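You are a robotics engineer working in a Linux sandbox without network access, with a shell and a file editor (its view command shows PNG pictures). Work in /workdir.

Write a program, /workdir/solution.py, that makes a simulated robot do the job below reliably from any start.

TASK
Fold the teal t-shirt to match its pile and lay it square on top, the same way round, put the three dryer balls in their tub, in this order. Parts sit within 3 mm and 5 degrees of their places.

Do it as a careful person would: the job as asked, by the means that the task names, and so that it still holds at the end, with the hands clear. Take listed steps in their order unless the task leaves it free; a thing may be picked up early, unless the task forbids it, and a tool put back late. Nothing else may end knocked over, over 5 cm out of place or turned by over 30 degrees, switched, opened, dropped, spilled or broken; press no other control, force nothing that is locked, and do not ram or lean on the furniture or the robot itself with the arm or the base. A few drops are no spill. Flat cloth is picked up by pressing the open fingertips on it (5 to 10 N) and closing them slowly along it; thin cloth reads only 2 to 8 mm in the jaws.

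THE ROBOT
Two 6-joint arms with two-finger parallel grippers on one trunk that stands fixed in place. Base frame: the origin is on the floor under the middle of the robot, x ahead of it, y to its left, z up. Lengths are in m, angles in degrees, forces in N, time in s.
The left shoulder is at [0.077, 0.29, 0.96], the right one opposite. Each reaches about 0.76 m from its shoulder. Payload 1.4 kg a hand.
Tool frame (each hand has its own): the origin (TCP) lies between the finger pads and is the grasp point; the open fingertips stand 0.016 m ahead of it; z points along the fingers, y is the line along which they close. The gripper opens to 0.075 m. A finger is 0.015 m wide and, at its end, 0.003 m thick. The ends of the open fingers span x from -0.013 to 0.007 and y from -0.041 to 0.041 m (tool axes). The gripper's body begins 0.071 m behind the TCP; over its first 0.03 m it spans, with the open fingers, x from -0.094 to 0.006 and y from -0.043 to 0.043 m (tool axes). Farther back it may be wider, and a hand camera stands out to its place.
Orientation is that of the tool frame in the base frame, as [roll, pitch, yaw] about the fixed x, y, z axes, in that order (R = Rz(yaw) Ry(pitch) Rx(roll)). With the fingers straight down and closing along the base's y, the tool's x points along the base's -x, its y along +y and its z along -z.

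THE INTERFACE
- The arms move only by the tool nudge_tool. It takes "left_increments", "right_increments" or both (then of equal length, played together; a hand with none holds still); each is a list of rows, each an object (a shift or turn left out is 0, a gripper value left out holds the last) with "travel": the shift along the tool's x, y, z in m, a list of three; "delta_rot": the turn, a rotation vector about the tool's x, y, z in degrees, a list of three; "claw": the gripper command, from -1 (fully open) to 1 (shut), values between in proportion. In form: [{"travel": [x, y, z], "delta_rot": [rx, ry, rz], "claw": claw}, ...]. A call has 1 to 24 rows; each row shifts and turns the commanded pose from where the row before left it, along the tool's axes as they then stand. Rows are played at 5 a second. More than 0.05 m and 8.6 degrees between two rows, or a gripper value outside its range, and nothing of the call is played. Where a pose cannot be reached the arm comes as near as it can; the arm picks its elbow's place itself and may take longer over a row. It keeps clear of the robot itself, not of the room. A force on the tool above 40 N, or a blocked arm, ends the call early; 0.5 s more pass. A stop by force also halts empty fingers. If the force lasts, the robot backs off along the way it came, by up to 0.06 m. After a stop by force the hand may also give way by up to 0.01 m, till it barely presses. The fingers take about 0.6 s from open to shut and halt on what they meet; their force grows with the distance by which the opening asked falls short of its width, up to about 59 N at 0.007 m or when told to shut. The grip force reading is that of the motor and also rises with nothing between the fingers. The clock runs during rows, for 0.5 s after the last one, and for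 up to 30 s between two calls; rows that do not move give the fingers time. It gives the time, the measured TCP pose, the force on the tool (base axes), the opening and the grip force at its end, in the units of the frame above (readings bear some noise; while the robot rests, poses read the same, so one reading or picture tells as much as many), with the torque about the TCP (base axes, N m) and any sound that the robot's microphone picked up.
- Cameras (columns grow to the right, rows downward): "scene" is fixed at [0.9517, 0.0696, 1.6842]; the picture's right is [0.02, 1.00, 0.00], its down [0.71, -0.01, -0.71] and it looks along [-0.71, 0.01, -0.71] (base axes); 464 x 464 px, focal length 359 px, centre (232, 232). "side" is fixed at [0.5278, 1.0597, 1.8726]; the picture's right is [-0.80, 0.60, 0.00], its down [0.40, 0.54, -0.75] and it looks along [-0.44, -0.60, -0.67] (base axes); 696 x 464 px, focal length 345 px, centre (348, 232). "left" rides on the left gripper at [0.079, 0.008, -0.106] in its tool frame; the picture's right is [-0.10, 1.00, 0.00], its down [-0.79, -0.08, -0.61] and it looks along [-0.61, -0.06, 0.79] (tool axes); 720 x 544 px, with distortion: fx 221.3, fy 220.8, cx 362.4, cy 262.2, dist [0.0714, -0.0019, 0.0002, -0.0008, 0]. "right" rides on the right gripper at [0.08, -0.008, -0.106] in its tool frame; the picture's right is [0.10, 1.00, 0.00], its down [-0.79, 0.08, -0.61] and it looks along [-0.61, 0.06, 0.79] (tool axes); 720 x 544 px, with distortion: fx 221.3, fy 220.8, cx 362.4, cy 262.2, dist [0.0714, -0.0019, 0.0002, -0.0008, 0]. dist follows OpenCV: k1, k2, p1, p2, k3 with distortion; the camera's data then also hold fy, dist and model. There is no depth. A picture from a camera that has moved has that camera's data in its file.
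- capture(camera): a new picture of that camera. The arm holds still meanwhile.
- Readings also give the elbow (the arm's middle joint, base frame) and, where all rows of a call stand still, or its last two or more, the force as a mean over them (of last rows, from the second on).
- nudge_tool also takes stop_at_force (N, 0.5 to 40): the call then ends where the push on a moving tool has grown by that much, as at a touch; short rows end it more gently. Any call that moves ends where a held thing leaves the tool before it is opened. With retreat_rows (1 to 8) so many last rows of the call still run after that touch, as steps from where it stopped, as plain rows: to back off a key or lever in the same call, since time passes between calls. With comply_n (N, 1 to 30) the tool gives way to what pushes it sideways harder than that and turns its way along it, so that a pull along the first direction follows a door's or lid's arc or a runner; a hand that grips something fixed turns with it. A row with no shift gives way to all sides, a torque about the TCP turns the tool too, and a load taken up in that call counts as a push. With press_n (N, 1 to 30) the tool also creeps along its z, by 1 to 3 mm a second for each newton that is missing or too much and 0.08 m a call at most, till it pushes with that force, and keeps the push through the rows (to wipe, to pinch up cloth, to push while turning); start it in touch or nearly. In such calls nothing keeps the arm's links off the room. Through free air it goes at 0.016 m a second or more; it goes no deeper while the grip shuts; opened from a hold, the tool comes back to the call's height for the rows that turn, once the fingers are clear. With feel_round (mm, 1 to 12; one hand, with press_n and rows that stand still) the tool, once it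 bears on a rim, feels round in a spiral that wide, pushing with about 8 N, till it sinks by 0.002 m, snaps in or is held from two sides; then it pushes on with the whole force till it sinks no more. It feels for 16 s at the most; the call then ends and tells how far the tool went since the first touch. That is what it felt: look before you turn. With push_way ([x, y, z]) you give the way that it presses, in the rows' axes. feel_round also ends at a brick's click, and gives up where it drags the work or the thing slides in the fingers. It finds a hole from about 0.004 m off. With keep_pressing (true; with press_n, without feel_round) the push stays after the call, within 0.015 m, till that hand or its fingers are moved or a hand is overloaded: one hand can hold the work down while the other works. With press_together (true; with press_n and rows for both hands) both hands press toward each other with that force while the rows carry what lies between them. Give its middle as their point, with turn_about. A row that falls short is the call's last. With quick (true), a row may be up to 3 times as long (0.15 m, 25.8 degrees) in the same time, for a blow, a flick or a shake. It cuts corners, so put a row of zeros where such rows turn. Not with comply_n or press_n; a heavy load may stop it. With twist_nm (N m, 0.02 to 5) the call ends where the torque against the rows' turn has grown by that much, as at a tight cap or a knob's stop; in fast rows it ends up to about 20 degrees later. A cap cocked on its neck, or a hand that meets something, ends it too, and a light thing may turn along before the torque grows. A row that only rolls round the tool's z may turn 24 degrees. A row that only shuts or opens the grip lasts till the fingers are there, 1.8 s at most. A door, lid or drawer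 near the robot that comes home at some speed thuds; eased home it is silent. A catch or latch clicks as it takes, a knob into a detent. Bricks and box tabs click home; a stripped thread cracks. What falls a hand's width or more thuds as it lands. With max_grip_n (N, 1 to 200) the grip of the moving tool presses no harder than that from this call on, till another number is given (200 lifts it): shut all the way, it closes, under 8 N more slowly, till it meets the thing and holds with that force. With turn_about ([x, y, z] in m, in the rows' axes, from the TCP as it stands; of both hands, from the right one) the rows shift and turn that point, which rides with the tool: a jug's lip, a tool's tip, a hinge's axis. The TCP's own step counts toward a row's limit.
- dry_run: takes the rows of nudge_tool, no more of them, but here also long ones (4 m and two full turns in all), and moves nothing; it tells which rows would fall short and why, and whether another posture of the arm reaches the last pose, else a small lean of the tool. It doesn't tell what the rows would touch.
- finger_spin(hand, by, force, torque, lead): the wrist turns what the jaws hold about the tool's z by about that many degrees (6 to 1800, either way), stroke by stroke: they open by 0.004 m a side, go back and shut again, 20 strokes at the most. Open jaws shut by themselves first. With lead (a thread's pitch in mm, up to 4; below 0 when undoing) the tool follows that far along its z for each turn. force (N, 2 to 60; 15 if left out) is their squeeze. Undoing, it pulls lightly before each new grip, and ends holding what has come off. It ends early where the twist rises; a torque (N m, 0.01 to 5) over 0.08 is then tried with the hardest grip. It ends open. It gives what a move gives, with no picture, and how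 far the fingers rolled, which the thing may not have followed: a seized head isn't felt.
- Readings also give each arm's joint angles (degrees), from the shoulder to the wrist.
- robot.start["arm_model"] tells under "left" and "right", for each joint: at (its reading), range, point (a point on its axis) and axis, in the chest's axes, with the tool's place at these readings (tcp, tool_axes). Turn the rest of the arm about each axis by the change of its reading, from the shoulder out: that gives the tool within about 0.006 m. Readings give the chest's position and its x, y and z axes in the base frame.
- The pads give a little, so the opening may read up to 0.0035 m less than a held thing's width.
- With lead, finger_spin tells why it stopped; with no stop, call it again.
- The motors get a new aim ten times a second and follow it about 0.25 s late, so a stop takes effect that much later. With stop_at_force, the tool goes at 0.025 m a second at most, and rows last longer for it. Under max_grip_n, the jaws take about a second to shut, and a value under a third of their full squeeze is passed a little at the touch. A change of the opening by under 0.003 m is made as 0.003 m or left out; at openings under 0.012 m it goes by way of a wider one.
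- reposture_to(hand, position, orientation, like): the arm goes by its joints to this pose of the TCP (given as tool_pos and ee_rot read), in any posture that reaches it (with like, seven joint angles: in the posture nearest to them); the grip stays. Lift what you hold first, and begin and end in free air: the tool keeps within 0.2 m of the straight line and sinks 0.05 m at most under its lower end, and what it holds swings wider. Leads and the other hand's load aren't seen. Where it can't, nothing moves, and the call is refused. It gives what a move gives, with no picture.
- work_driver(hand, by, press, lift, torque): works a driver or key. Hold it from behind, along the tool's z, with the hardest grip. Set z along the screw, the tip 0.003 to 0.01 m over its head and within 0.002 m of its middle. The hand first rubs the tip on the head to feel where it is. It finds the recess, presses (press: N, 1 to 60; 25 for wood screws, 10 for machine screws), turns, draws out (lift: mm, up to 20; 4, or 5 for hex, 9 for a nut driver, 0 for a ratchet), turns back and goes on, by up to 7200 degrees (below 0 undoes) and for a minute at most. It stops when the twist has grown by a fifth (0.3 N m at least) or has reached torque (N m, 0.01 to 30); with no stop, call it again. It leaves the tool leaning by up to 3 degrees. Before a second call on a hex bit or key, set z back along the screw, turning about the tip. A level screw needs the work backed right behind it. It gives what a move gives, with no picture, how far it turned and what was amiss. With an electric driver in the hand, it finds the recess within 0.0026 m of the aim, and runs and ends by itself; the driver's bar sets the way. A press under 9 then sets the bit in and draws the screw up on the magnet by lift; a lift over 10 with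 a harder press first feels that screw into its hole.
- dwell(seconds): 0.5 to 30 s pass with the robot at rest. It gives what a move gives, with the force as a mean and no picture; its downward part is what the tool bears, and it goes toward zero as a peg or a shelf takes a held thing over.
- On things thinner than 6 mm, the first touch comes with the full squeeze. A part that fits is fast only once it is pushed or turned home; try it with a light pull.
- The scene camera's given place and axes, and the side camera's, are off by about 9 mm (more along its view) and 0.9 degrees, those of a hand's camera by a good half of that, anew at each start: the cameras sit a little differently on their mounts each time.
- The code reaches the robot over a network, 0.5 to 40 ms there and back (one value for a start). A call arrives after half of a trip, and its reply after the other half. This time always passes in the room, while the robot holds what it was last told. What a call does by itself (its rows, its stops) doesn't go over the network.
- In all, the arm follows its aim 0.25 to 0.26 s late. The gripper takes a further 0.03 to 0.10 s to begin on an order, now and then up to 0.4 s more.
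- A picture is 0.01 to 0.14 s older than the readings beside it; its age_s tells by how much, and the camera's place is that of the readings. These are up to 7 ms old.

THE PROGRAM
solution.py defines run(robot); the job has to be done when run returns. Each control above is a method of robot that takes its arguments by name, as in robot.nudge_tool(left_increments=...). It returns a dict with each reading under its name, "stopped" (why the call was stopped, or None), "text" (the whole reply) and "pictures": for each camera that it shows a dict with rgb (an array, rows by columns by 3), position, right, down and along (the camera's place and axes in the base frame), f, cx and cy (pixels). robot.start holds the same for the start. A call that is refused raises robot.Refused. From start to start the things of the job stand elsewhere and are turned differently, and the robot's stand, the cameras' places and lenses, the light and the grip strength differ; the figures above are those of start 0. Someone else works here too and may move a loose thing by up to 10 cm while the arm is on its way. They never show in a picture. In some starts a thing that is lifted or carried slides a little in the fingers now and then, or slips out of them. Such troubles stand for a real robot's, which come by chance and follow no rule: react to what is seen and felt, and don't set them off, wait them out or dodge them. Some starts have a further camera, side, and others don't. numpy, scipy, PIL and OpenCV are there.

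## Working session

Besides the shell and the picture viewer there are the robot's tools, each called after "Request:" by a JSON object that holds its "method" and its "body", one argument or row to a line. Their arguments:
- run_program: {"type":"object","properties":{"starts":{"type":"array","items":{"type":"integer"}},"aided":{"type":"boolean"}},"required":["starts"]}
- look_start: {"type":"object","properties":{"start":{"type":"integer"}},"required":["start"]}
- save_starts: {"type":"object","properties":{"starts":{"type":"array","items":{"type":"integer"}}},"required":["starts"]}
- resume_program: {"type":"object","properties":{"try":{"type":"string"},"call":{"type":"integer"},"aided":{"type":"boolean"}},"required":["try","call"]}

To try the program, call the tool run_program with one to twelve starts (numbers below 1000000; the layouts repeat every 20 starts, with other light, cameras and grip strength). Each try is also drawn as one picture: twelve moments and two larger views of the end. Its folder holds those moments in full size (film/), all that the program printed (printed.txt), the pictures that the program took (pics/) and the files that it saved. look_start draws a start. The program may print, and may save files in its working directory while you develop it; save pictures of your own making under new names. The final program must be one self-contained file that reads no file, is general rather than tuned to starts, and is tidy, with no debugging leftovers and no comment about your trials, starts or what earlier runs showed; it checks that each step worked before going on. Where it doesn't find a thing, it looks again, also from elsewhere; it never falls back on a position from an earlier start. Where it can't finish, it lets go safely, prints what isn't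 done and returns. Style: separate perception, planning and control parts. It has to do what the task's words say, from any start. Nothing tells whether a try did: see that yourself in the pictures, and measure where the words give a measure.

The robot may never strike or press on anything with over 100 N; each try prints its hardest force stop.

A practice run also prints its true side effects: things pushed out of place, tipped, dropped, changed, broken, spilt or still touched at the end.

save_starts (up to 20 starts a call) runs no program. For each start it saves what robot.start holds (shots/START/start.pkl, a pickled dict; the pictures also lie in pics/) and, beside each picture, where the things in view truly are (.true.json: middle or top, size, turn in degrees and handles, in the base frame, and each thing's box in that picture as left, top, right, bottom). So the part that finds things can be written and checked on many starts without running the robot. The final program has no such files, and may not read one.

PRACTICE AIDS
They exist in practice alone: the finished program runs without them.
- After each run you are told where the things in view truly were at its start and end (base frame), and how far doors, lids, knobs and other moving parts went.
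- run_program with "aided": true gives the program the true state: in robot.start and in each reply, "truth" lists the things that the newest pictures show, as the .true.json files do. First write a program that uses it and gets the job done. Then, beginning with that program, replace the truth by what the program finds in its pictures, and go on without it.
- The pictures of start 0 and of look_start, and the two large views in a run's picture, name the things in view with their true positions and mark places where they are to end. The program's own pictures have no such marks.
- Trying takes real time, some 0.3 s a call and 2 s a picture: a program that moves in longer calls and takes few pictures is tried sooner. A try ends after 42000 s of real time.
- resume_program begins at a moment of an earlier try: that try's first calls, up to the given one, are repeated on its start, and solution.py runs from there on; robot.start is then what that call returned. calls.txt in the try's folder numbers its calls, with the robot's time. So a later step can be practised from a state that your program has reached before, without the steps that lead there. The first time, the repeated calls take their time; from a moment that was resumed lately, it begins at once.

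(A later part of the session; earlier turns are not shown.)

```bash
cd /workdir; cat src/10_geometry.py src/24_shirt.py src/30_motion.py
```

```text
"""Fold the teal t-shirt, lay it on its pile, then put the three dryer balls in their tub."""
from contextlib import suppress
from dataclasses import dataclass, replace

import cv2
import numpy as np
from scipy import ndimage
from scipy.optimize import least_squares
from scipy.spatial.transform import Rotation, Slerp

HANDS = ("left", "right")
OTHER = {"left": "right", "right": "left"}
AHEAD = np.array([1.0, 0.0])


class Trouble(Exception):
    """A step did not come off."""


class OutOfReach(Trouble):
    """A hand cannot get at what it is to take."""


# ======================================================================================
# Geometry
# ======================================================================================

def unit(vector):
    vector = np.asarray(vector, float)
    return vector / max(np.linalg.norm(vector), 1e-9)


def distance(a, b):
    return float(np.linalg.norm(np.subtract(a, b)))


def heading_of(vector):
    return float(np.degrees(np.arctan2(vector[1], vector[0])))


def way_of(heading):
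    return np.array([np.cos(np.radians(heading)), np.sin(np.radians(heading))])


def left_of(way):
    return np.array([-way[1], way[0]])


def wrap(angle, period=360.0):
    return (angle + period / 2) % period - period / 2


def at(place, height):
    return np.array([place[0], place[1], height], float)


def attitude(heading=0.0, lean=0.0, roll=0.0):
    """Fingers down, leant out toward the heading, then rolled. Unrolled jaws close across the heading."""
    angles = np.stack(np.broadcast_arrays(heading, np.negative(lean), roll), -1)
    return Rotation.from_euler("ZYZ", angles, degrees=True) * Rotation.from_euler("y", 180, degrees=True)


# ======================================================================================
# Perception: how the shirt lies
# ======================================================================================

# Half of a t-shirt's pattern: across from its middle line, and up from its hem.
HEM, ARMPIT, CUFF, SLEEVE_TIP = (0.178, 0.0), (0.171, 0.28), (0.211, 0.27), (0.266, 0.355)
SHOULDER_SEAM, NECK, NAPE = (0.149, 0.427), (0.06, 0.475), (0.02, 0.465)
HALF_PATTERN = np.array([HEM, ARMPIT, CUFF, SLEEVE_TIP, SHOULDER_SEAM, NECK, NAPE])
PATTERN = np.vstack([HALF_PATTERN, HALF_PATTERN[::-1] * (-1, 1)])
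HEM_CORNERS = [np.array(HEM) * (side, 1) for side in (-1, 1)]
PATTERN_GRID = Grid((-0.4, -0.15), (0.4, 0.6), 0.003)


def signed_depth(grid, mask):
    """How far inside the mask each cell is; below 0 outside."""
    return (ndimage.distance_transform_edt(mask) - ndimage.distance_transform_edt(~mask)) * grid.step


PATTERN_DEPTH = signed_depth(PATTERN_GRID, PATTERN_GRID.paint(PATTERN))


def pattern_depth(points):
    return PATTERN_GRID.value(PATTERN_DEPTH, points)


def shoulder_line(across):
    """The point of the pattern's upper outline that lies this far from its middle line."""
    corners = np.array([NAPE, NECK, SHOULDER_SEAM, SLEEVE_TIP])
    return np.array([across, np.interp(abs(across), *corners.T)])


@dataclass
class Lay:
    """How the shirt was put down: midway between the hands, how far apart they were, and where it trails from them."""
    middle: np.ndarray
    span: float
    trail: np.ndarray

    @property
    def axes(self):
        return np.column_stack([left_of(self.trail), self.trail])


@dataclass
class Spread:
    """The pattern laid over the cloth. If doubled, what was beyond the line between the hands has flopped over it."""
    lay: Lay
    origin: np.ndarray
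    heading: float
    shrink: float
    doubled: bool
    overlap: float = 0.0

    @property
    def axes(self):
        return np.column_stack([way_of(self.heading), left_of(way_of(self.heading))])

    def place(self, points):
        local = (np.asarray(points) - self.origin) @ self.axes
        local[..., 1] = (np.abs(local[..., 1]) if self.doubled else local[..., 1]) * self.shrink
        return self.lay.middle + local @ self.lay.axes.T

    def depth(self, local):
        """How far inside the laid pattern places are that are given in the axes of the lay."""
        ahead = pattern_depth(self.origin + local / (1, self.shrink) @ self.axes.T)
        if not self.doubled:
            return ahead
        behind = pattern_depth(self.origin + local / (1, -self.shrink) @ self.axes.T)
        return np.minimum(np.maximum(ahead, behind), local[..., 1] + 0.008)

    def way_at(self, point, way=(0.0, 1.0)):
        """Where a way on the pattern points on the table, at this point of the pattern."""
        return unit(self.place(point) - self.place(point - 0.01 * np.array(way)))

    def outline(self):
        """The rectangle of the body, its length pointing from the hem to the collar, if it lies in one layer."""
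        hem, neck = self.place((0.0, 0.0)), self.place((0.0, NECK[1]))
        return Box((hem + neck) / 2, unit(neck - hem), distance(hem, neck), 2 * HEM[0], 0.0)

    def clearance(self, point):
        """How far a point of the pattern lies clear of the other layer. At the fold the two count as one."""
        local = (np.asarray(point) - self.origin) @ self.axes
        held = distance(np.abs(local), (self.lay.span / 2, 0)) < 0.05
        if not self.doubled or held or abs(local[1]) < 0.03:
            return np.inf
        return -pattern_depth(self.origin + self.axes @ (local * (1, -1)))

    def lies_open(self):
        """Whether the body lies in one layer, along the way that the robot faces."""
        hem = self.place(HEM_CORNERS[0]) - self.place(HEM_CORNERS[1])
        return (self.overlap > 0.78 and self.outline().length > 0.25
                and np.linalg.norm(hem) > 1.8 * HEM[0] and abs(unit(hem)[1]) > 0.92)


def spread_guesses(lay):
    """The ways in which the pattern can be held by two points near its outline that are as far apart as the hands."""
    rim = Cloth(PATTERN_GRID, PATTERN_DEPTH > 0.018).rim[::4]
    for first in rim:
        apart = np.linalg.norm(rim - first, axis=1) - min(lay.span, 0.5)
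        for second in rim[(apart > -0.025) & (apart < 0.04) & (rim[:, 0] + first[0] >= -0.01)]:
            for doubled in (True, False):
                yield Spread(lay, (first + second) / 2, heading_of(second - first), 0.95, doubled)


def find_spread(cloth, lay, guesses=None):
    """The way of laying the pattern over the cloth that fits its outline best."""
    def rate(spread, local, covered):
        inside = np.clip(0.5 + spread.depth(local) / 0.015, 0, 1)
        weights = np.where(np.abs(local[:, 0]) > lay.span / 2 + 0.04, 0.5, 1.0)
        spread.overlap = (weights @ (inside * covered)) / (weights @ (inside + covered - inside * covered))
        return spread.overlap

    def probes(step):
        local = Grid((-0.36, -0.14), (0.36, 0.52), step).points(0)[..., :2].reshape(-1, 2)
        places = lay.middle + local @ lay.axes.T
        seen = cloth.grid.value(cloth.seen, places)
        return local[seen], cloth.grid.value(cloth.mask, places[seen]).astype(float)

    coarse, fine = probes(0.02), probes(0.008)
    results = []
    for best in sorted(guesses or spread_guesses(lay), key=lambda guess: -rate(guess, *coarse))[:8]:
        rate(best, *fine)
        for size in (2, 2, 1, 1, 1, 0.5, 0.5):
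            for step in np.vstack([np.eye(4), -np.eye(4)]) * size * (0.005, 0.005, 1.5, 0.015):
                trial = Spread(lay, best.origin + step[:2], best.heading + step[2],
                               float(np.clip(best.shrink + step[3], 0.85, 1.02)), best.doubled)
                best = max(best, trial, key=lambda spread: spread.overlap or rate(spread, *fine))
        results.append(best)
    return max(results, key=lambda spread: spread.overlap)


def find_flat(cloth):
    """The pattern laid over a shirt that lies in one layer, its collar toward the robot."""
    lay = Lay(cloth.places.mean(0) - (0.24, 0), 0.64, np.array([1.0, 0.0]))
    return find_spread(cloth, lay, [Spread(lay, np.array([0.0, up]), heading, 1.0, False)
                                    for up in np.arange(0.42, 0.52, 0.02) for heading in range(165, 196, 5)])


def find_halved(cloth):
    """The pattern laid over a shirt whose lower half lies doubled over its upper half, the collar toward the robot."""
    rim, middle = cloth.rim, cloth.places.mean(0)
    fold = rim[(rim[:, 0] > middle[0]) & (np.abs(rim[:, 1] - middle[1]) < 0.12)]
    slope, ahead = np.polyfit(fold[:, 1] - middle[1], fold[:, 0], 1)
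    lay = Lay(np.array([ahead - 0.008, middle[1]]), 0.64, unit([-1.0, slope]))
    return find_spread(cloth, lay, [Spread(lay, np.array([0.0, up]), heading, 1.0, True)
                                    for up in np.arange(0.2, 0.3, 0.02) for heading in (-6, 0, 6)])


def find_body(cloth, spread):
    """The rectangle that the body would fill if it lay in one layer, its length pointing to the collar."""
    body = Box(spread.place((0.0, NECK[1])), spread.way_at(np.array([0.0, NECK[1]])), NECK[1], 2 * HEM[0], 0.0)
    along, across = body.local(cloth.places).T
    return replace(body, middle=body.place(np.quantile(along[np.abs(across) < 0.09], 0.998) + 0.002 - body.length / 2, 0))


def length_of(cloth, box):
    """How long the cloth is along the middle of a rectangle."""
    along, across = box.local(cloth.places).T
    return float(np.ptp(np.quantile(along[np.abs(across) < 0.075], [0.004, 0.996])))


def find_strip(cloth, body):
    """The rectangle of a shirt whose sides are folded in, its axis running from the hem to the collar."""
    places = cloth.places
    along = body.local(places)[:, 0]
    low, high = np.quantile(along, [0.003, 0.997])
    way = unit(places[along > high - 0.15].mean(0) - places[along < low + 0.15].mean(0))
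    strip = box_along(places, way, cloth.height)
    low, high = np.quantile(strip.local(places)[:, 0], [0.003, 0.997])
    return replace(strip, middle=strip.place((low + high) / 2, 0), length=high - low + 0.004)


def side_edge(cloth, body, side, low, high):
    """How far the points of the shirt's outline lie from the middle line, on one side and between two heights above the hem."""
    rim = cloth.rim
    rim = rim[cloth.grid.value(cloth.seen, rim + 0.008 * side * left_of(body.way))]
    along, across = body.local(rim).T
    up = along + body.length / 2
    return side * across[(up > low) & (up < high) & (side * across > 0.05)]


def shoulder_edge(cloth, body, side):
    """How far from the middle line the shirt ends beside the shoulder; None if that is not in sight."""
    edge = side_edge(cloth, body, side, 0.32, 0.42)
    return float(np.median(edge)) if len(edge) > 15 else None


def find_shift(before, after, cells, reach):
    """How far the cloth in these cells seems shifted from one sighting to the next, and the share that still differs."""
    cells = cells & after.seen
    if cells.sum() < 400:
        return np.zeros(2), 0.0
    stride = 1 + cells.sum() // 1500
    places, covered = places_of(after.grid, cells)[::stride], after.mask[cells][::stride]
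    shifts = Grid((-reach, -reach), (reach, reach)).points(0)[..., :2].reshape(-1, 2)
    misfits = np.array([(before.grid.value(before.mask, places - shift) != covered).mean() for shift in shifts])
    best = (misfits + 0.025 * (shifts ** 2).sum(1) / reach ** 2).argmin()
    return shifts[best], float(misfits[best])


def find_drift(before, after):
    """How far the shirt as a whole has shifted between two sightings, judged by the outline that is left unchanged."""
    band = morph(after.grid, after.mask, cv2.MORPH_GRADIENT, 0.008)
    return find_shift(before, after, band, 0.11)


def find_fold(before, close, body, side):
    """The shoulder_edge in a close sighting, taken relative to the parts of the outline that are as they were before."""
    along, across = np.moveaxis(body.local(close.grid.points(0)), -1, 0)
    unchanged = morph(close.grid, close.mask, cv2.MORPH_GRADIENT, 0.012) & (along > 0) & (side * across < 0.08)
    shift = find_shift(before, close, unchanged, 0.03)[0]
    return shoulder_edge(close, replace(body, middle=body.middle + shift), side)


# ======================================================================================
# Planning: what the arms can reach, and the rows that take them there
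# ======================================================================================

SHOULDER = {"left": np.array([0.06, 0.3, 0.96]), "right": np.array([0.06, -0.3, 0.96])}
UPPER_ARM, FOREARM, WRIST_LINK = 0.264, 0.252, 0.074
WRIST_IN_TOOL = np.array([-0.0434, 0.0, -0.1666])
CHEST_FRONT, CHEST_TOP = 0.125, 0.97
ROW_TIME = 0.2
# Spheres (x, y, z, radius in the tool frame) that enclose the camera, the gripper's body and the wrist.
HAND_SPHERES = np.array([[0.079, 0, -0.110, 0.026], [-0.066, 0.02, -0.092, 0.030], [-0.066, -0.02, -0.092, 0.030],
                         [-0.020, 0.02, -0.092, 0.030], [-0.020, -0.02, -0.092, 0.030],
                         [-0.043, 0, -0.160, 0.042], [-0.043, 0, -0.230, 0.042]])


def bearing(hand, place):
    place = np.asarray(place)
    return np.degrees(np.arctan2(place[..., 1] - SHOULDER[hand][1], place[..., 0] - SHOULDER[hand][0]))


def reach_margin(hand, places, axes):
    """Room, in about degrees, that the joints have left at these tool poses; below 0 out of reach."""
    wrist = places + axes @ WRIST_IN_TOOL - SHOULDER[hand]
    radius = np.hypot(wrist[..., 0], wrist[..., 1])
    out = np.stack([wrist[..., 0] / radius, wrist[..., 1] / radius, np.zeros_like(radius)], -1)
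    side = np.cross([0, 0, 1.0], out)
    fingers = axes[..., 2]
    swing = np.arcsin(np.clip((fingers * side).sum(-1), -1, 1))
    pitch = np.arctan2((fingers * out).sum(-1), fingers[..., 2]) % (2 * np.pi)
    forward = radius - 0.02 - WRIST_LINK * np.sin(pitch)
    upward = wrist[..., 2] - WRIST_LINK * np.cos(pitch)
    span = np.hypot(forward, upward)
    elbow = np.arccos(np.clip((span ** 2 - UPPER_ARM ** 2 - FOREARM ** 2) / (2 * UPPER_ARM * FOREARM), -1, 1))
    shoulder = np.arctan2(forward, upward) - np.arctan2(FOREARM * np.sin(elbow), UPPER_ARM + FOREARM * np.cos(elbow))
    link = out * np.sin(pitch)[..., None] + np.array([0, 0, 1.0]) * np.cos(pitch)[..., None]
    unrolled = np.cross(side, link)
    roll = np.arctan2((axes[..., 0] * np.cross(fingers, unrolled)).sum(-1), (axes[..., 0] * unrolled).sum(-1))
    joints = np.degrees([1.53 - abs(pitch - shoulder - elbow - 0.24), 1.53 - abs(swing), 2.05 - abs(roll),
                         shoulder + 1.5, 2.05 - shoulder, 2.75 - elbow])
    return np.minimum(joints.min(0) - 1.0, (UPPER_ARM + FOREARM - 0.006 - span) * 500)


def hand_spheres(places, axes):
    """Centres of the hand's spheres, shaped (..., sphere, 3)."""
    return np.asarray(places)[..., None, :] + np.swapaxes(axes @ HAND_SPHERES[:, :3].T, -1, -2)


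def hand_body(place, turn):
    """The hand as an obstacle: spheres (x, y, z, radius)."""
    return list(np.column_stack([hand_spheres(place, turn.as_matrix()), HAND_SPHERES[:, 3]]))


def gap_between_hands(poses):
    """The least gap between the two hands at each of their poses (places, attitudes)."""
    left, right = (hand_spheres(places, turns.as_matrix()) for places, turns in (poses[hand] for hand in HANDS))
    apart = np.linalg.norm(left[..., :, None, :] - right[..., None, :, :], axis=-1)
    return (apart - HAND_SPHERES[:, 3, None] - HAND_SPHERES[:, 3]).min((-1, -2))


def room_for(places, axes, floor, obstacles):
    """The least gap between the hand's body and the floor, the robot's chest or the obstacles (spheres)."""
    centres, radii = hand_spheres(places, axes), HAND_SPHERES[:, 3]
    gaps = [centres[..., 2] - floor + 0.005, np.maximum(centres[..., 0] - CHEST_FRONT, centres[..., 2] - CHEST_TOP)]
    gaps += [np.linalg.norm(centres - sphere[:3], axis=-1) - sphere[3] for sphere in obstacles]
    return (np.min(gaps, axis=0) - radii).min(-1)


def lean_into_reach(hand, places, wishes):
    """The wished attitudes along a path, each leant out from the shoulder by as little as its reach needs."""
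    leans = np.arange(0.0, 131.0, 2.0)
    pivots = -np.stack([-np.sin(np.radians(bearing(hand, places))), np.cos(np.radians(bearing(hand, places))),
                        np.zeros(len(places))], -1)
    turns = Rotation.from_rotvec((pivots[:, None] * leans[:, None]).reshape(-1, 3), degrees=True).as_matrix()
    axes = turns.reshape(len(places), -1, 3, 3) @ wishes.as_matrix()[:, None]
    reachable = reach_margin(hand, places[:, None], axes) > 1.0
    if not reachable.any(1).all():
        raise Trouble(f"the {hand} hand cannot reach {places[~reachable.any(1)][0].round(2)}")
    return Rotation.from_rotvec(pivots * leans[reachable.argmax(1), None], degrees=True) * wishes


def plan_rows(starts, paths, speeds):
    """Poses, one a row, along paths that the hands go together.

    starts: hand -> (place, attitude, wished attitude); paths: hand -> [(place, wished attitude)];
    speeds: m/s for each leg."""
    shares = np.linspace(0, 1, 13)[1:]
    quick = max(speeds) > 0.24
    steps = np.repeat(speeds, len(shares)) * ROW_TIME
    tracks, durations = {}, np.full(len(steps), 1e-4)
    for hand, path in paths.items():
        place, turn, wish = starts[hand]
        corners = np.array([place] + [point for point, _ in path])
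        stations = (np.arange(len(path))[:, None] + shares).ravel()
        places = np.column_stack([np.interp(stations, range(len(corners)), column) for column in corners.T])
        wishes = Slerp(range(len(corners)), Rotation.concatenate([wish] + [w for _, w in path]))(stations)
        turns = Rotation.concatenate([turn, lean_into_reach(hand, places, wishes)])
        places = np.vstack([place, places])
        turned = np.degrees((turns[:-1].inv() * turns[1:]).magnitude())
        durations = np.max([durations, np.linalg.norm(np.diff(places, axis=0), axis=1) / steps,
                            turned / (20.0 if quick else 8.2)], axis=0)
        tracks[hand] = places, turns
    legs = durations.reshape(len(speeds), -1)
    clock = np.r_[0, np.cumsum(legs * (np.ceil(legs.sum(1) - 0.02).clip(1) / legs.sum(1))[:, None])]
    ticks = np.minimum(np.arange(1, round(clock[-1]) + 1), clock[-1])
    return {hand: (np.column_stack([np.interp(ticks, clock, column) for column in places.T]), Slerp(clock, turns)(ticks))
            for hand, (places, turns) in tracks.items()}, quick


def rows_through(start, places, turns):
    """The steps, in the tool's own axes, from the pose start through these poses."""
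    before = Rotation.concatenate([start[1], turns])[:-1].inv()
    travels = before.apply(np.diff(np.vstack([start[0], places]), axis=0))
    return [{"travel": travel.tolist(), "delta_rot": turn.tolist()}
            for travel, turn in zip(travels, (before * turns).as_rotvec(degrees=True))]


def fingertip_offset(axes):
    """From the TCP to the middle of the fingertips' lowest edge."""
    lowest = -0.003 - 0.009 * np.clip(axes[..., 2, 0] / 0.2, -1, 1)
    return axes[..., 0] * lowest[..., None] + axes[..., 2] * 0.016


ATTITUDES = attitude(*[grid.ravel() for grid in np.meshgrid(
    np.arange(-180, 180, 7.5), np.r_[0:46:3, 50:81:6], np.arange(-180, 180, 30.0))])


def rank_attitudes(hand, tip, floor, obstacles, jaws=None, like=None, tilt=1.0, most_lean=80.0, above=0.07):
    """Attitudes for working with the fingertips at tip, and a little above it: a few different ones, the best first.

    The hand stays clear of the floor and of the obstacles (spheres). Its jaws close about along the heading jaws
    and stand no more than tilt degrees off level; like is an attitude to stay near."""
    turns = ATTITUDES[np.abs(ATTITUDES.as_matrix()[:, 2, 1]) < np.sin(np.radians(tilt)) + 1e-6]
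    axes = turns.as_matrix()
    places = tip - fingertip_offset(axes)
    margin = np.minimum(reach_margin(hand, places - [0, 0, 0.012], axes), reach_margin(hand, places + [0, 0, above], axes))
    clearance = room_for(places, axes, floor, obstacles)
    lean, slant = np.degrees(np.arccos(np.clip(-axes[:, 2, 2], -1, 1))), np.degrees(np.arcsin(np.abs(axes[:, 2, 1]).clip(0, 1)))
    roll = wrap(np.degrees(np.arctan2(-axes[:, 1, 0], -axes[:, 0, 0])) - bearing(hand, tip))
    cost = (lean / 25) ** 2 + (slant / 25) ** 2 + (roll / 110) ** 4 + 3 / (1 + margin.clip(0))
    cost += 3 * (1 - clearance / 0.035).clip(0) ** 2
    if jaws is not None:
        cost += (wrap(np.degrees(np.arctan2(axes[:, 1, 1], axes[:, 0, 1])) - jaws, 180) / 25) ** 2
    if like is not None:
        cost += (np.degrees((turns * like.inv()).magnitude()) / 20) ** 2
    cost[(margin < 1.5) | (clearance < 0.012) | (lean > most_lean + 0.5)] = np.inf
    ranked = []
    while np.isfinite(cost.min()) and len(ranked) < 8:
        ranked.append(turns[cost.argmin()])
        cost[np.degrees((turns * ranked[-1].inv()).magnitude()) < 12] = np.inf
    return ranked
```

```bash
cd /workdir; cat src/40_control.py; sed -n 1,222p src/22_scene.py
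```

```text
# ======================================================================================
# Control: the arms and their fingers
# ======================================================================================

FULL_OPENING = 0.075
MOST_ROWS = 24


def claw_for(opening):
    return float(np.clip(1 - 2 * opening / FULL_OPENING, -1, 1))


class Arms:
    """Moves the hands to places in the base frame, keeping track of the poses they were last told."""

    def __init__(self, robot):
        self.robot = robot
        self.reading = robot.start
        self.aim, self.wish = {}, {}
        self.settled = True
        self.aim_where_they_are(HANDS)

    def place(self, hand):
        return np.array(self.reading[f"{hand}_tool_pos"], float)

    def turn(self, hand):
        return Rotation.from_euler("xyz", self.reading[f"{hand}_ee_rot"], degrees=True)

    def tip(self, hand):
        return self.place(hand) + fingertip_offset(self.turn(hand).as_matrix())

    def heading(self, hand):
        return heading_of(self.turn(hand).apply([0, 1, 0])) - 90

    def opening(self, hand):
        return self.reading[f"{hand}_gripper_width"]

    def push(self, hand):
        """The upward force on a hand, its joints' friction included."""
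        return self.reading[f"{hand}_force"][2]

    def lag(self, hand):
        """How far the hand stands off the place it was told."""
        return self.place(hand) - self.aim[hand][0]

    def aim_where_they_are(self, hands):
        for hand in hands:
            self.aim[hand], self.wish[hand] = (self.place(hand), self.turn(hand)), self.turn(hand)

    def plan(self, paths, speed):
        """Poses, one a row, for paths of places or of (place, attitude); a place alone keeps the attitude."""
        full = {}
        for hand, path in paths.items():
            full[hand], wish = [], self.wish[hand]
            for point in path:
                place, wish = point if isinstance(point, tuple) else (point, wish)
                full[hand].append((np.array(place, float), wish))
        legs = len(next(iter(full.values())))
        poses, quick = plan_rows({hand: (*self.aim[hand], self.wish[hand]) for hand in paths}, full,
                                 np.broadcast_to(speed, legs))
        if gap_between_hands({**self.aim, **poses}).min() < min(0.003, gap_between_hands(self.aim) - 0.003):
            raise Trouble("the hands would meet")
        return poses, {hand: path[-1][1] for hand, path in full.items()}, quick

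    def can_go(self, paths):
        try:
            poses, rows = self.plan(paths, 0.3)[0], {}
            for hand, (places, turns) in poses.items():
                some = np.unique(np.linspace(0, len(places) - 1, MOST_ROWS).round().astype(int))
                rows[f"{hand}_increments"] = rows_through(self.aim[hand], places[some], turns[some])
            return "fall short" not in self.robot.dry_run(**rows)["text"]
        except (Trouble, self.robot.Refused):
            return False

    def move(self, paths, speed=0.5, opening=None, rest=0):
        poses, wishes, quick = self.plan(paths, speed)
        rows = {hand: rows_through(self.aim[hand], *poses[hand]) for hand in poses}
        count = len(next(iter(rows.values())))
        for hand in rows:
            if opening is not None:
                rows[hand][0]["claw"] = claw_for(opening)
            rows[hand] += [{"travel": [0.0, 0.0, 0.0]}] * rest
        for first in range(0, count + rest, MOST_ROWS):
            self.send({hand: rows[hand][first:first + MOST_ROWS] for hand in rows}, **({"quick": True} if quick else {}))
            last = min(first + MOST_ROWS, count) - 1
            for hand, (places, turns) in poses.items():
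                self.aim[hand] = places[last], turns[last]
        self.wish.update(wishes)

    def rise(self, hands, height):
        """Lift hands straight up; if the planner finds no way, as far as they will go."""
        try:
            self.move({hand: [self.aim[hand][0] + (0, 0, min(0.03, height / 2)), self.aim[hand][0] + (0, 0, height)]
                       for hand in hands}, (0.15, 0.45))
        except Trouble:
            for hand in hands:
                back = 0.15 * unit(SHOULDER[hand] - self.place(hand)) * (1, 1, 0)
                with suppress(Trouble):
                    self.send({hand: [{"travel": self.aim[hand][1].inv().apply((back + (0, 0, 1)) * height / 5).tolist()}] * 5})
                self.aim_where_they_are([hand])

    def swing_to(self, hand, place, turn, opening):
        """Take an empty hand to a pose in free air; by its joints if it cannot go straight."""
        try:
            self.move({hand: [(place, turn)]}, 0.7, opening)
        except Trouble:
            self.call(self.robot.reposture_to, [hand], hand=hand, position=[float(value) for value in place],
                      orientation=turn.as_euler("xyz", degrees=True).tolist(), like=self.robot.start[f"{hand}_joint angles"])
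            self.aim[hand], self.wish[hand] = (np.array(place, float), turn), turn
            self.grip([hand], opening)

    def grip(self, hands, opening, **options):
        self.send({hand: [{"claw": claw_for(opening)}] for hand in hands}, **options)

    def settle(self):
        if not self.settled:
            self.reading, self.settled = self.robot.dwell(seconds=0.5), True

    def send(self, rows, **options):
        self.call(self.robot.nudge_tool, rows, **{f"{hand}_increments": rows[hand] for hand in rows}, **options)

    def call(self, control, hands, **arguments):
        try:
            self.reading, self.settled = control(**arguments), False
        except self.robot.Refused as refusal:
            raise Trouble(f"a move was refused: {refusal}") from refusal
        if self.reading["stopped"] or "out of reach" in self.reading["text"]:
            self.aim_where_they_are(hands)
            raise Trouble(self.reading["stopped"] or "a hand fell short of its aim")


# ======================================================================================
# Perception: the table and the things on it
# ======================================================================================

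WORK_AREA = Grid((0.12, -0.7), (0.9, 0.7))
BALL_RADIUS = 0.0245
BALL_HEIGHT, RIM_HEIGHT = 0.033, 0.049  # of the balls' middles and of the tub's rim, over the table


@dataclass
class Box:
    """A level rectangle: its middle, the way of its length, length, width and height above the floor."""
    middle: np.ndarray
    way: np.ndarray
    length: float
    width: float
    height: float

    def place(self, along, across):
        return self.middle + along * self.way + across * left_of(self.way)

    def local(self, places):
        return (np.asarray(places)[..., :2] - self.middle) @ np.column_stack([self.way, left_of(self.way)])

    def corners(self, margin=0.0):
        return np.array([self.place(a * (self.length / 2 + margin), b * (self.width / 2 + margin))
                         for a, b in ((-1, -1), (-1, 1), (1, 1), (1, -1))])

    def outside(self, places):
        """How far outside the rectangle places are; below 0 inside."""
        return (np.abs(self.local(places)) - (self.length / 2, self.width / 2)).max(-1)


@dataclass
class Table:
    """The top's height, its near and left edges, where its free part ends on the right, and the board that lies there."""
    height: float
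    near: float
    left: float
    right: float
    board: np.ndarray

    def cells(self, grid):
        places = grid.points(0)
        return (places[..., 0] > self.near - 0.045) & (places[..., 1] < self.left + 0.004)


@dataclass
class Cloth:
    """A teal thing from above: the cells that it covers, those of its white print, the cells in sight, and its height."""
    grid: Grid
    mask: np.ndarray
    printed: np.ndarray = None
    seen: np.ndarray = None
    height: float = 0.0

    @property
    def places(self):
        return places_of(self.grid, self.mask)

    @property
    def area(self):
        return self.mask.sum() * self.grid.step ** 2

    @property
    def rim(self):
        contours = cv2.findContours(self.mask.astype(np.uint8), cv2.RETR_EXTERNAL, cv2.CHAIN_APPROX_NONE)[0]
        return self.grid.place(max(contours, key=len)[:, 0, ::-1])

    @property
    def shows_print(self):
        return self.printed.sum() * self.grid.step ** 2 > 0.0002

    def match(self, box):
        """The share of their joint area that both the cloth and the rectangle cover."""
        shape = self.grid.paint(box.corners())
        return (self.mask & shape).sum() / (self.mask | shape).sum()


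def blobs(grid, mask, least_area):
    """The connected parts of a mask, largest first."""
    _, labels, stats, _ = cv2.connectedComponentsWithStats(mask.astype(np.uint8))
    order = 1 + np.argsort(-stats[1:, cv2.CC_STAT_AREA])
    return [labels == index for index in order if stats[index, cv2.CC_STAT_AREA] * grid.step ** 2 > least_area]


def morph(grid, mask, operation, radius):
    return cv2.morphologyEx(mask.astype(np.uint8), operation, grid.disc(radius)) > 0


def places_of(grid, mask):
    return grid.place(np.argwhere(mask))


def hull_of(grid, mask):
    return grid.paint(cv2.convexHull(places_of(grid, mask).astype(np.float32))[:, 0])


def from_above(views, grid, height):
    """The views blended into one picture of a level plane, the steepest counting most; and the cells in sight."""
    points = grid.points(height)
    total, weights = np.zeros(points.shape), np.zeros(grid.shape)
    for view in views:
        rgb, shown = view.sample(points)
        steepness = (view.position[2] - height) / np.linalg.norm(points - view.position, axis=-1)
        weight = steepness ** 12 * np.minimum(ndimage.distance_transform_edt(shown) * grid.step, 0.03)
        total += rgb * weight[..., None]
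        weights += weight
    return (total / np.maximum(weights, 1e-30)[..., None]).astype(np.uint8), weights > 0


def find_height(views, grid, heights, test):
    """The height at which the views agree best about what passes a colour test."""
    def discord(height):
        samples = [view.sample(grid.points(height)) for view in views]
        shown = np.sum([shown for _, shown in samples], axis=0)
        passed = np.sum([test(rgb) & shown for rgb, shown in samples], axis=0)
        return (passed * (shown - passed)).sum() / max((passed * (shown - 1)).sum(), 1) if (passed > 1).any() else 1.0

    return float(min(heights, key=discord))


def box_along(places, way, height, trim=0.015):
    """The rectangle that places fill, its length along way; small bumps on its sides are left out."""
    axes = np.column_stack([way, left_of(way)])
    low, high = np.quantile(places @ axes, [trim, 1 - trim], axis=0)
    return Box(axes @ (low + high) / 2, np.asarray(way, float), *((high - low) / (1 - 2 * trim)), height)


def box_around(places, toward, height):
    """The smallest such rectangle whose length lies about along toward."""
    boxes = [box_along(places[::3], way_of(heading_of(toward) + turn), height) for turn in np.arange(-45.0, 45.0)]
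    return min(boxes, key=lambda box: box.length * box.width)


def find_table_height(views):
    coarse = Grid((0.15, -0.7), (0.9, 0.7), 0.006)
    height = find_height(views, coarse, np.arange(0.6, 0.9, 0.02), is_wood)
    return find_height(views, coarse, height + np.arange(-0.02, 0.021, 0.004), is_wood)


def find_table(views, height):
    """The table's free part, which ends on the right at the board with the balls; None if it is not in sight."""
    grid = WORK_AREA
    rgb, seen = from_above(views, grid, height)
    bare = seen & (is_wood(rgb) | is_teal(rgb))
    parts = blobs(grid, morph(grid, morph(grid, bare, cv2.MORPH_CLOSE, 0.004), cv2.MORPH_OPEN, 0.006), 0.2)
    if not parts:
        return None
    top = parts[0]
    near = grid.low[0] + grid.step * np.quantile(top.argmax(0)[top.any(0)], 0.2)
    rows = top[grid.cell([near + 0.1, 0])[0]:grid.cell([near + 0.5, 0])[0]]
    left = grid.low[1] + grid.step * np.median(rows.shape[1] - 1 - rows[:, ::-1].argmax(1))
    things = blobs(grid, morph(grid, seen & ~top, cv2.MORPH_OPEN, 0.02), 0.01)
    boards = [thing for thing in things if (thing & is_purple(rgb)).sum() * grid.step ** 2 > BALL_RADIUS ** 2]
    if not boards:
        return None
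    board = places_of(grid, boards[0])
    return Table(height, near, left, float(np.quantile(board[:, 1], 0.99)), board.mean(0))


def find_cloths(views, height, grid=WORK_AREA, least_area=0.008, within=True):
    """The teal things, largest first, as far as they lie within the given cells."""
    rgb, seen = from_above(views, grid, height)
    seen = seen & within
    dyed = morph(grid, morph(grid, is_teal(rgb) & seen, cv2.MORPH_CLOSE, 0.002), cv2.MORPH_OPEN, 0.002)
    white = morph(grid, is_white(rgb) & seen, cv2.MORPH_OPEN, 0.004)
    patches = blobs(grid, white, 0.00015)
    printed = np.zeros(grid.shape, bool)
    for patch in patches:
        rim = morph(grid, patch, cv2.MORPH_DILATE, 0.008) & ~morph(grid, patch, cv2.MORPH_DILATE, 0.004) & seen
        if rim.any() and dyed[rim].mean() > 0.4 and patch.sum() * grid.step ** 2 < 0.012:
            printed |= patch
    joined = dyed | morph(grid, dyed | printed, cv2.MORPH_CLOSE, 0.006) & morph(grid, printed, cv2.MORPH_DILATE, 0.008)
    return [Cloth(grid, ndimage.binary_fill_holes(part), printed & part, seen, height)
            for part in blobs(grid, joined, least_area)]


def find_pile(views, height):
    """The top of the pile, its length pointing from the printed fold to the collar; None if it is not in sight."""
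    for cloth in find_cloths(views, height):
        if cloth.shows_print:
            box = box_around(cloth.places, cloth.places.mean(0) - places_of(cloth.grid, cloth.printed).mean(0), height)
            if cloth.match(box) > 0.88 and box.middle[1] < 0:
                return box
    return None


def find_tub(views, table):
    """The rim of the square white tub; None if it is not in sight. Its near side blends with the wall below it."""
    grid, height = WORK_AREA, table.height + RIM_HEIGHT
    rgb, seen = from_above(views, grid, height)
    rgb = cv2.GaussianBlur(rgb, (0, 0), 1.5)
    wood = blobs(grid, morph(grid, is_wood(rgb) & seen, cv2.MORPH_OPEN, 0.006), 0.02)
    if not wood:
        return None
    red, blue = chroma(rgb)
    white = seen & hull_of(grid, np.any(wood, axis=0)) & (red > -0.12) & (red < 0.3) & (blue > -0.095) & (rgb[..., 1] > 30)
    solid = morph(grid, ndimage.binary_fill_holes(white), cv2.MORPH_OPEN, 0.036)
    for part in blobs(grid, solid, 0.008):
        places = places_of(grid, morph(grid, part, cv2.MORPH_DILATE, 0.008) & white)
        rim = box_along(places[places[:, 0] > places[:, 0].max() - 0.09], np.array([1.0, 0.0]), height)
        if 0.11 < rim.width < 0.17 and distance(rim.middle, table.board) < 0.25:
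            return Box(rim.place((rim.length - rim.width) / 2, 0), rim.way, rim.width, rim.width, height)
    return None


def find_balls(views, height, grid=WORK_AREA):
    """Middles of the purple balls, taken to lie at this height."""
    rgb, seen = from_above(views, grid, height)
    depth = ndimage.distance_transform_edt(morph(grid, is_purple(rgb) & seen, cv2.MORPH_CLOSE, 0.004)) * grid.step
    depth = cv2.GaussianBlur(depth, (0, 0), 0.003 / grid.step)
    balls = []
    while depth.max() > 0.4 * BALL_RADIUS and len(balls) < 6:
        peak = grid.place(np.unravel_index(depth.argmax(), depth.shape))
        apart = np.linalg.norm(grid.points(height)[..., :2] - peak, axis=-1)
        core = depth * (apart < 0.6 * BALL_RADIUS) > 0.7 * depth.max()
        balls.append(at(places_of(grid, core).mean(0), height))
        depth[apart < 1.5 * BALL_RADIUS] = 0
    return balls
```

```bash
cd /workdir; sed -n 1,240p src_ctx5/60_job.py; grep -n "def end_grips" -A14 src_ctx5/32_plans.py; grep -n "def find_hem" -A22 src_ctx5/24_shirt.py
```

```text
# ======================================================================================
# The job: the shirt
# ======================================================================================

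COLLAR_ROOM = 0.015  # from the table's edge to the flat shirt's shoulders
HEM_PULL, HANGING_SLACK = 0.3, 0.11  # the hem's distance from the lifted shoulders, and the lift that the sag takes up
END_LEAN = 24.0
FOLD_TRIES = 2
EXTRA_WIDTH, EXTRA_LENGTH = 0.006, 0.014  # of the folded shirt, over the outline of the pile's rounded top


class ShirtJob:
    """Folds the shirt and lays it on the pile. Each step looks first, and gives the step that is to follow."""

    def __init__(self, arms, scout, handler):
        self.arms, self.scout, self.handler = arms, scout, handler
        self.first_grip = self.lay = self.body = self.sighting = None

    @property
    def middle_line(self):
        return self.scout.table.right + SLEEVE_TIP[0] - 0.004

    def run(self):
        """Go through the steps, trying again or starting over after trouble; tells whether the shirt got done."""
        step, failures, starts = self.open_up, 0, 1
        for _ in range(90):
            try:
                following, failures = step(), 0
            except Trouble as trouble:
                print(f"{step.__name__}: {trouble}")
                self.handler.put_down()
                again = failures < 2 and not isinstance(trouble, OutOfReach)
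                following, failures = (step, failures + 1) if again else (self.open_up, 0)
            if following is None:
                return True
            starts += following == self.open_up and failures == 0
            if starts > 9:
                break
            step = following
        return False

    def start_over(self, reason, grip=None):
        print(f"starting over: {reason}")
        self.first_grip = grip
        return self.open_up

    def open_up(self):
        """Get hold of two tips of the shirt that lie far apart, and lay it out doubled between them."""
        scout, handler, table = self.scout, self.handler, self.scout.table
        first, self.first_grip = self.first_grip, None
        cloth = scout.find("left", scout.shirt_in)
        if cloth is None:
            return self.fetch
        middle = cloth.places.mean(0)
        grips = [first] if first else []
        grips += sorted(grips_at_tips(cloth, middle, 10), key=lambda grip: grip.edge[0] > middle[0] + 0.03)
        for pick in range(4):
            try:
                held = handler.pinch({"left": grips}, cloth)["left"]
            except OutOfReach:
                return self.fetch
            by_corner = pick > 0 or first is not None and distance(held, first.edge) < 0.05
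            handler.trail_out()
            scout.go("right", (table.near + 0.07, table.right + 0.03, table.height + 0.31), 16)
            cloth = scout.shirt_in([scout.eyes.look("right")])
            if cloth is None:
                raise Trouble("the shirt is not in sight")
            grips = grips_at_tips(cloth, self.arms.tip("left")[:2], 3)
            long_enough = distance(grips[0].edge, self.arms.tip("left")[:2]) > NECK[1] - 0.01 * pick
            if by_corner and long_enough and handler.choose_grip("right", grips[:1]):
                break
            handler.let_go()
        else:
            raise Trouble("no two tips of the shirt could be had")
        handler.pinch({"right": grips[:1]}, cloth)
        side = table.left - 0.3
        hung = handler.hang(side, 0.38, 0.56)
        self.lay = handler.lay_down(hung, side, 0.35, table.near + np.array([-0.03, 0.0, 0.03]),
                                    table.near + np.array([0.39, 0.375, 0.36]), 0.03)
        return self.lay_flat

    def fetch(self):
        """Bring the shirt back to the free part of the table from where only the right hand reaches it."""
        scout, handler = self.scout, self.handler
        cloths = scout.find("right", lambda views: find_cloths(views, scout.pile.height, within=scout.table.cells(WORK_AREA)))
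        if cloths is None:
            raise Trouble("the shirt is not in sight")
        cloth = max(cloths, key=lambda cloth: (scout.pile.outside(cloth.places) > 0.01).sum())
        grips = grips_at_tips(cloth, scout.pile.middle, 8)
        handler.pinch({"right": [replace(grip, bite=0.04) for grip in grips]}, cloth)
        handler.carry([[{"right": self.arms.tip("right") + (0, 0, 0.2)}]], 0.24, handler.headings())
        handler.put_down()
        return self.open_up

    def lay_flat(self):
        """Take the shirt by the tops of its sleeves and lay it front down, its collar hanging over the near edge."""
        scout, handler, table = self.scout, self.handler, self.scout.table
        cloth = scout.look_at_shirt()
        spread = find_spread(cloth, self.lay)
        grips = sleeve_grips(cloth, spread)
        if grips is None:
            return self.start_over("the shirt does not lie open with its back up", grip_to_start_over(cloth, spread))
        handler.pinch({hand: [grip] for hand, grip in grips.items()}, cloth)
        depth = shoulder_line(SLEEVE_GRIP)[1] + 0.01
        hung = handler.hang(self.middle_line, depth, 2 * SLEEVE_GRIP + 0.01)
        self.lay = handler.lay_down(hung, self.middle_line, depth, table.near + np.arange(0.49, 0.38, -0.015),
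                                    table.near + np.array([0.006, 0.02, 0.035]), 0.012)
        return self.draw_up

    def flaw_of_flat(self, cloth, flat):
        if cloth.shows_print:
            return "the shirt lies front up"
        return "the shirt does not lie flat" if flat.overlap < 0.84 else None

    def draw_up(self):
        """Draw the shirt away by its hem until its collar lies on the table too."""
        scout, handler, arms = self.scout, self.handler, self.arms
        cloth = scout.look_at_shirt()
        flat = find_flat(cloth)
        flaw = self.flaw_of_flat(cloth, flat)
        if flaw:
            return self.start_over(flaw, grip_to_start_over(cloth, flat))
        body = flat.outline()
        shoulders = np.mean([flat.place(shoulder_line(side * END_GRIP))[0] for side in (-1, 1)])
        pull = scout.table.near + COLLAR_ROOM - shoulders - 0.008
        if pull > 0.012:
            corners = sorted((np.array(HEM) * (side, 1) for side in (-1, 1)), key=lambda corner: -flat.place(corner)[1])
            handler.pinch({hand: [grip_at_corner(cloth, flat, corner)] + hem_grips(cloth, body, SIDE[hand], 0.025)
                           for hand, corner in zip(HANDS, corners)}, cloth)
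            starts = {hand: arms.tip(hand) + (0, 0, 0.025) for hand in HANDS}
            handler.carry(([starts, {hand: starts[hand] + (pull - cut, -0.004 * SIDE[hand], 0) for hand in HANDS}]
                           for cut in np.arange(0, pull, 0.01)), 0.1, handler.headings())
            handler.let_go()
        return self.measure

    def measure(self):
        cloth = self.scout.look_at_shirt()
        flat = find_flat(cloth)
        flaw = self.flaw_of_flat(cloth, flat)
        if flaw:
            return self.start_over(flaw, grip_to_start_over(cloth, flat))
        self.body, self.sighting = flat.outline(), cloth
        return self.fold_sides

    def follow_body(self):
        """Look at the partly folded shirt and move its body along if it has shifted; None if it is no longer flat."""
        cloth = self.scout.look_at_shirt()
        shift = find_drift(self.sighting, cloth)[0]
        self.body, self.sighting = replace(self.body, middle=self.body.middle + shift), cloth
        core = cloth.grid.paint(replace(self.body, length=self.body.length - 0.1, width=0.13).corners())
        return cloth if cloth.mask[core].mean() > 0.95 else None

    def fold_sides(self):
        """Fold both sides in, flap by flap, to the width of the pile."""
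        scout, handler, width = self.scout, self.handler, self.scout.pile.width + EXTRA_WIDTH
        tries = [0] * len(FLAPS)
        while True:
            cloth = self.follow_body()
            if cloth is None:
                return self.start_over("the shirt no longer lies flat")
            choices = [flap_grips(cloth, self.body, width, flap) if count < FOLD_TRIES else [] for flap, count in zip(FLAPS, tries)]
            index = next((index for index, grips in enumerate(choices) if grips), None)
            if index is None:
                return self.fold_across
            tries[index] += 1
            flap, grips = FLAPS[index], choices[index]
            hand = "right" if flap.side > 0 and distance(grips[0].edge, SHOULDER["right"][:2]) < 0.48 else "left"
            held = handler.pinch({hand: grips}, cloth)[hand]
            start = self.arms.tip(hand)[:2]
            stroke = 2 * max(overhang(self.body, width, flap, held), 0.015) - FOLD_ROUNDING
            arc = fold_arc(start, start - flap.side * stroke * left_of(self.body.way), scout.table.height)
            handler.carry([[{hand: place} for place in arc]], 0.16, handler.headings())
            handler.let_go()

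    def fold_across(self):
        """Lift the shoulders, which draws the hem into reach, and lay them over onto the hem."""
        scout, handler, arms, floor = self.scout, self.handler, self.arms, self.scout.table.height
        cloth = self.follow_body()
        strip = cloth and box_along(cloth.places, self.body.way, floor + 0.006)
        if cloth is None or abs(strip.width - scout.pile.width) > 0.05 or cloth.match(strip) < 0.8:
            return self.start_over("the sides did not fold straight")
        held = handler.pinch({hand: [grip] for hand, grip in end_grips(cloth, strip, 1, END_LEAN).items()}, cloth)
        beyond = strip.length / 2 - strip.local((held["left"] + held["right"]) / 2)[0]
        start, span, headings = (arms.tip("left") + arms.tip("right"))[:2] / 2, handler.span() + 0.003, handler.headings()

        def station(ahead, height):
            return pair_places(start - ahead * strip.way, span, -strip.way, floor + height)

        handler.carry([[station(0, strip.length - beyond - HEM_PULL + HANGING_SLACK)]], 0.2, headings, END_LEAN)
        axis = replace(strip, middle=start)
        hem = find_hem([scout.eyes.look(hand) for hand in HANDS], axis, -HEM_PULL)
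        top = scout.pile.length + EXTRA_LENGTH
        end = (HEM_PULL if hem is None else -hem) - strip.length + 2 * top + 0.014 - beyond
        radius = top - beyond
        handler.carry(([station(end - cut - radius, 0.88 * radius), station(end - cut - 0.4 * radius, 0.42 * radius),
                        station(end - cut, 0.03)] for cut in (0, 0.01, 0.02, 0.03)), 0.16, headings, END_LEAN)
        handler.let_go()
        return self.stack

    def stack(self):
        """Take the folded shirt by its fold, carry it over the balls, and lay it on the pile from the collar end on."""
        scout, handler, arms = self.scout, self.handler, self.arms
        pile = scout.look_at_pile()
        cloth = scout.look_at_shirt(0.012)
        packet = box_around(cloth.places, AHEAD, cloth.height)
        if max(abs(packet.length - pile.length), abs(packet.width - pile.width)) > 0.06 or cloth.match(packet) < 0.8:
            return self.start_over("the folded shirt does not match the pile")
        held = handler.pinch({hand: [grip] for hand, grip in end_grips(cloth, packet, -1, END_LEAN).items()}, cloth)
        hold = packet.local((held["left"] + held["right"]) / 2)
        start, span = (arms.tip("left") + arms.tip("right"))[:2] / 2, handler.span() + 0.003
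        depth, turn = packet.length / 2 - hold[0], heading_of(pile.way) - heading_of(packet.way)
        handler.carry([[pair_places(start + ahead * depth * packet.way, span, packet.way, height) for ahead, height in
                        ((0.5, scout.table.height + 0.8 * depth), (0.3, pile.height + depth + 0.07))]],
                      0.2, handler.headings(), END_LEAN)
        headings = {hand: heading + turn for hand, heading in handler.headings().items()}

        def station(ahead, height):
            return pair_places(pile.place(*hold) + ahead * pile.way, span, pile.way, pile.height + height)

        handler.carry(([station(0.04, depth + 0.08), station(far, depth + 0.02), station(far, depth - 0.02),
                        station(0.35 * far, 0.5 * depth), station(0.015, 0.05), station(0, 0.018)]
                       for far in np.arange(depth + 0.02, depth - 0.08, -0.01)), (0.24, 0.15, 0.12, 0.12, 0.12, 0.12), headings, END_LEAN)
        handler.let_go()
        return self.check_stack

    def check_stack(self):
        scout, pile = self.scout, self.scout.pile
        cloths = scout.find("right", lambda views: find_cloths(views, pile.height + 0.01))
        tops = [cloth for cloth in cloths or [] if pile.outside(cloth.places.mean(0)) < 0]
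        if not tops or pile.outside(tops[0].rim).max() > 0.06:
            return self.start_over("the shirt does not lie square on the pile")
        return None


# ======================================================================================
# The job: the balls
# ======================================================================================

95:def end_grips(cloth, box, end, lean):
96-    """Grips, by hand, at one end (1 or -1) of a narrow shirt that lies away from the robot, the hands back to back."""
97-    grips = sorted((grip_along(cloth, box.place(0, side * END_GRIP), end * box.way, bite=0.03) for side in (-1, 1)),
98-                   key=lambda grip: -grip.edge[1])
99-    for hand, grip in zip(HANDS, grips):
100-        grip.like = attitude(heading_of(grip.inward) + 85 * SIDE[hand], lean)
101-    return dict(zip(HANDS, grips))
102-
103-
104-@dataclass
105-class Flap:
106-    """A part of one side of the shirt, from low to high above the hem, and whether it is held at its tip."""
107-    side: int
108-    low: float
109-    high: float
151:def find_hem(views, strip, expected):
152-    """How far along the strip's axis its hem lies, which is about at expected; None if no view shows it."""
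153-    middle = strip.place(expected, 0)
154-    grid, found = Grid(middle - 0.1, middle + 0.1), []
155-    for view in views:
156-        for cloth in find_cloths([view], strip.height, grid, 0.002)[:1]:
157-            along, across = strip.local(cloth.places).T
158-            band = along[np.abs(across) < 0.05]
159-            if len(band) > 300:
160-                hem = np.quantile(band, 0.02) - 0.002
161-                if abs(hem - expected) < 0.06 and grid.value(cloth.seen, strip.place(hem - 0.015, 0)):
162-                    found.append(hem)
163-    return float(np.mean(found)) if found else None
```

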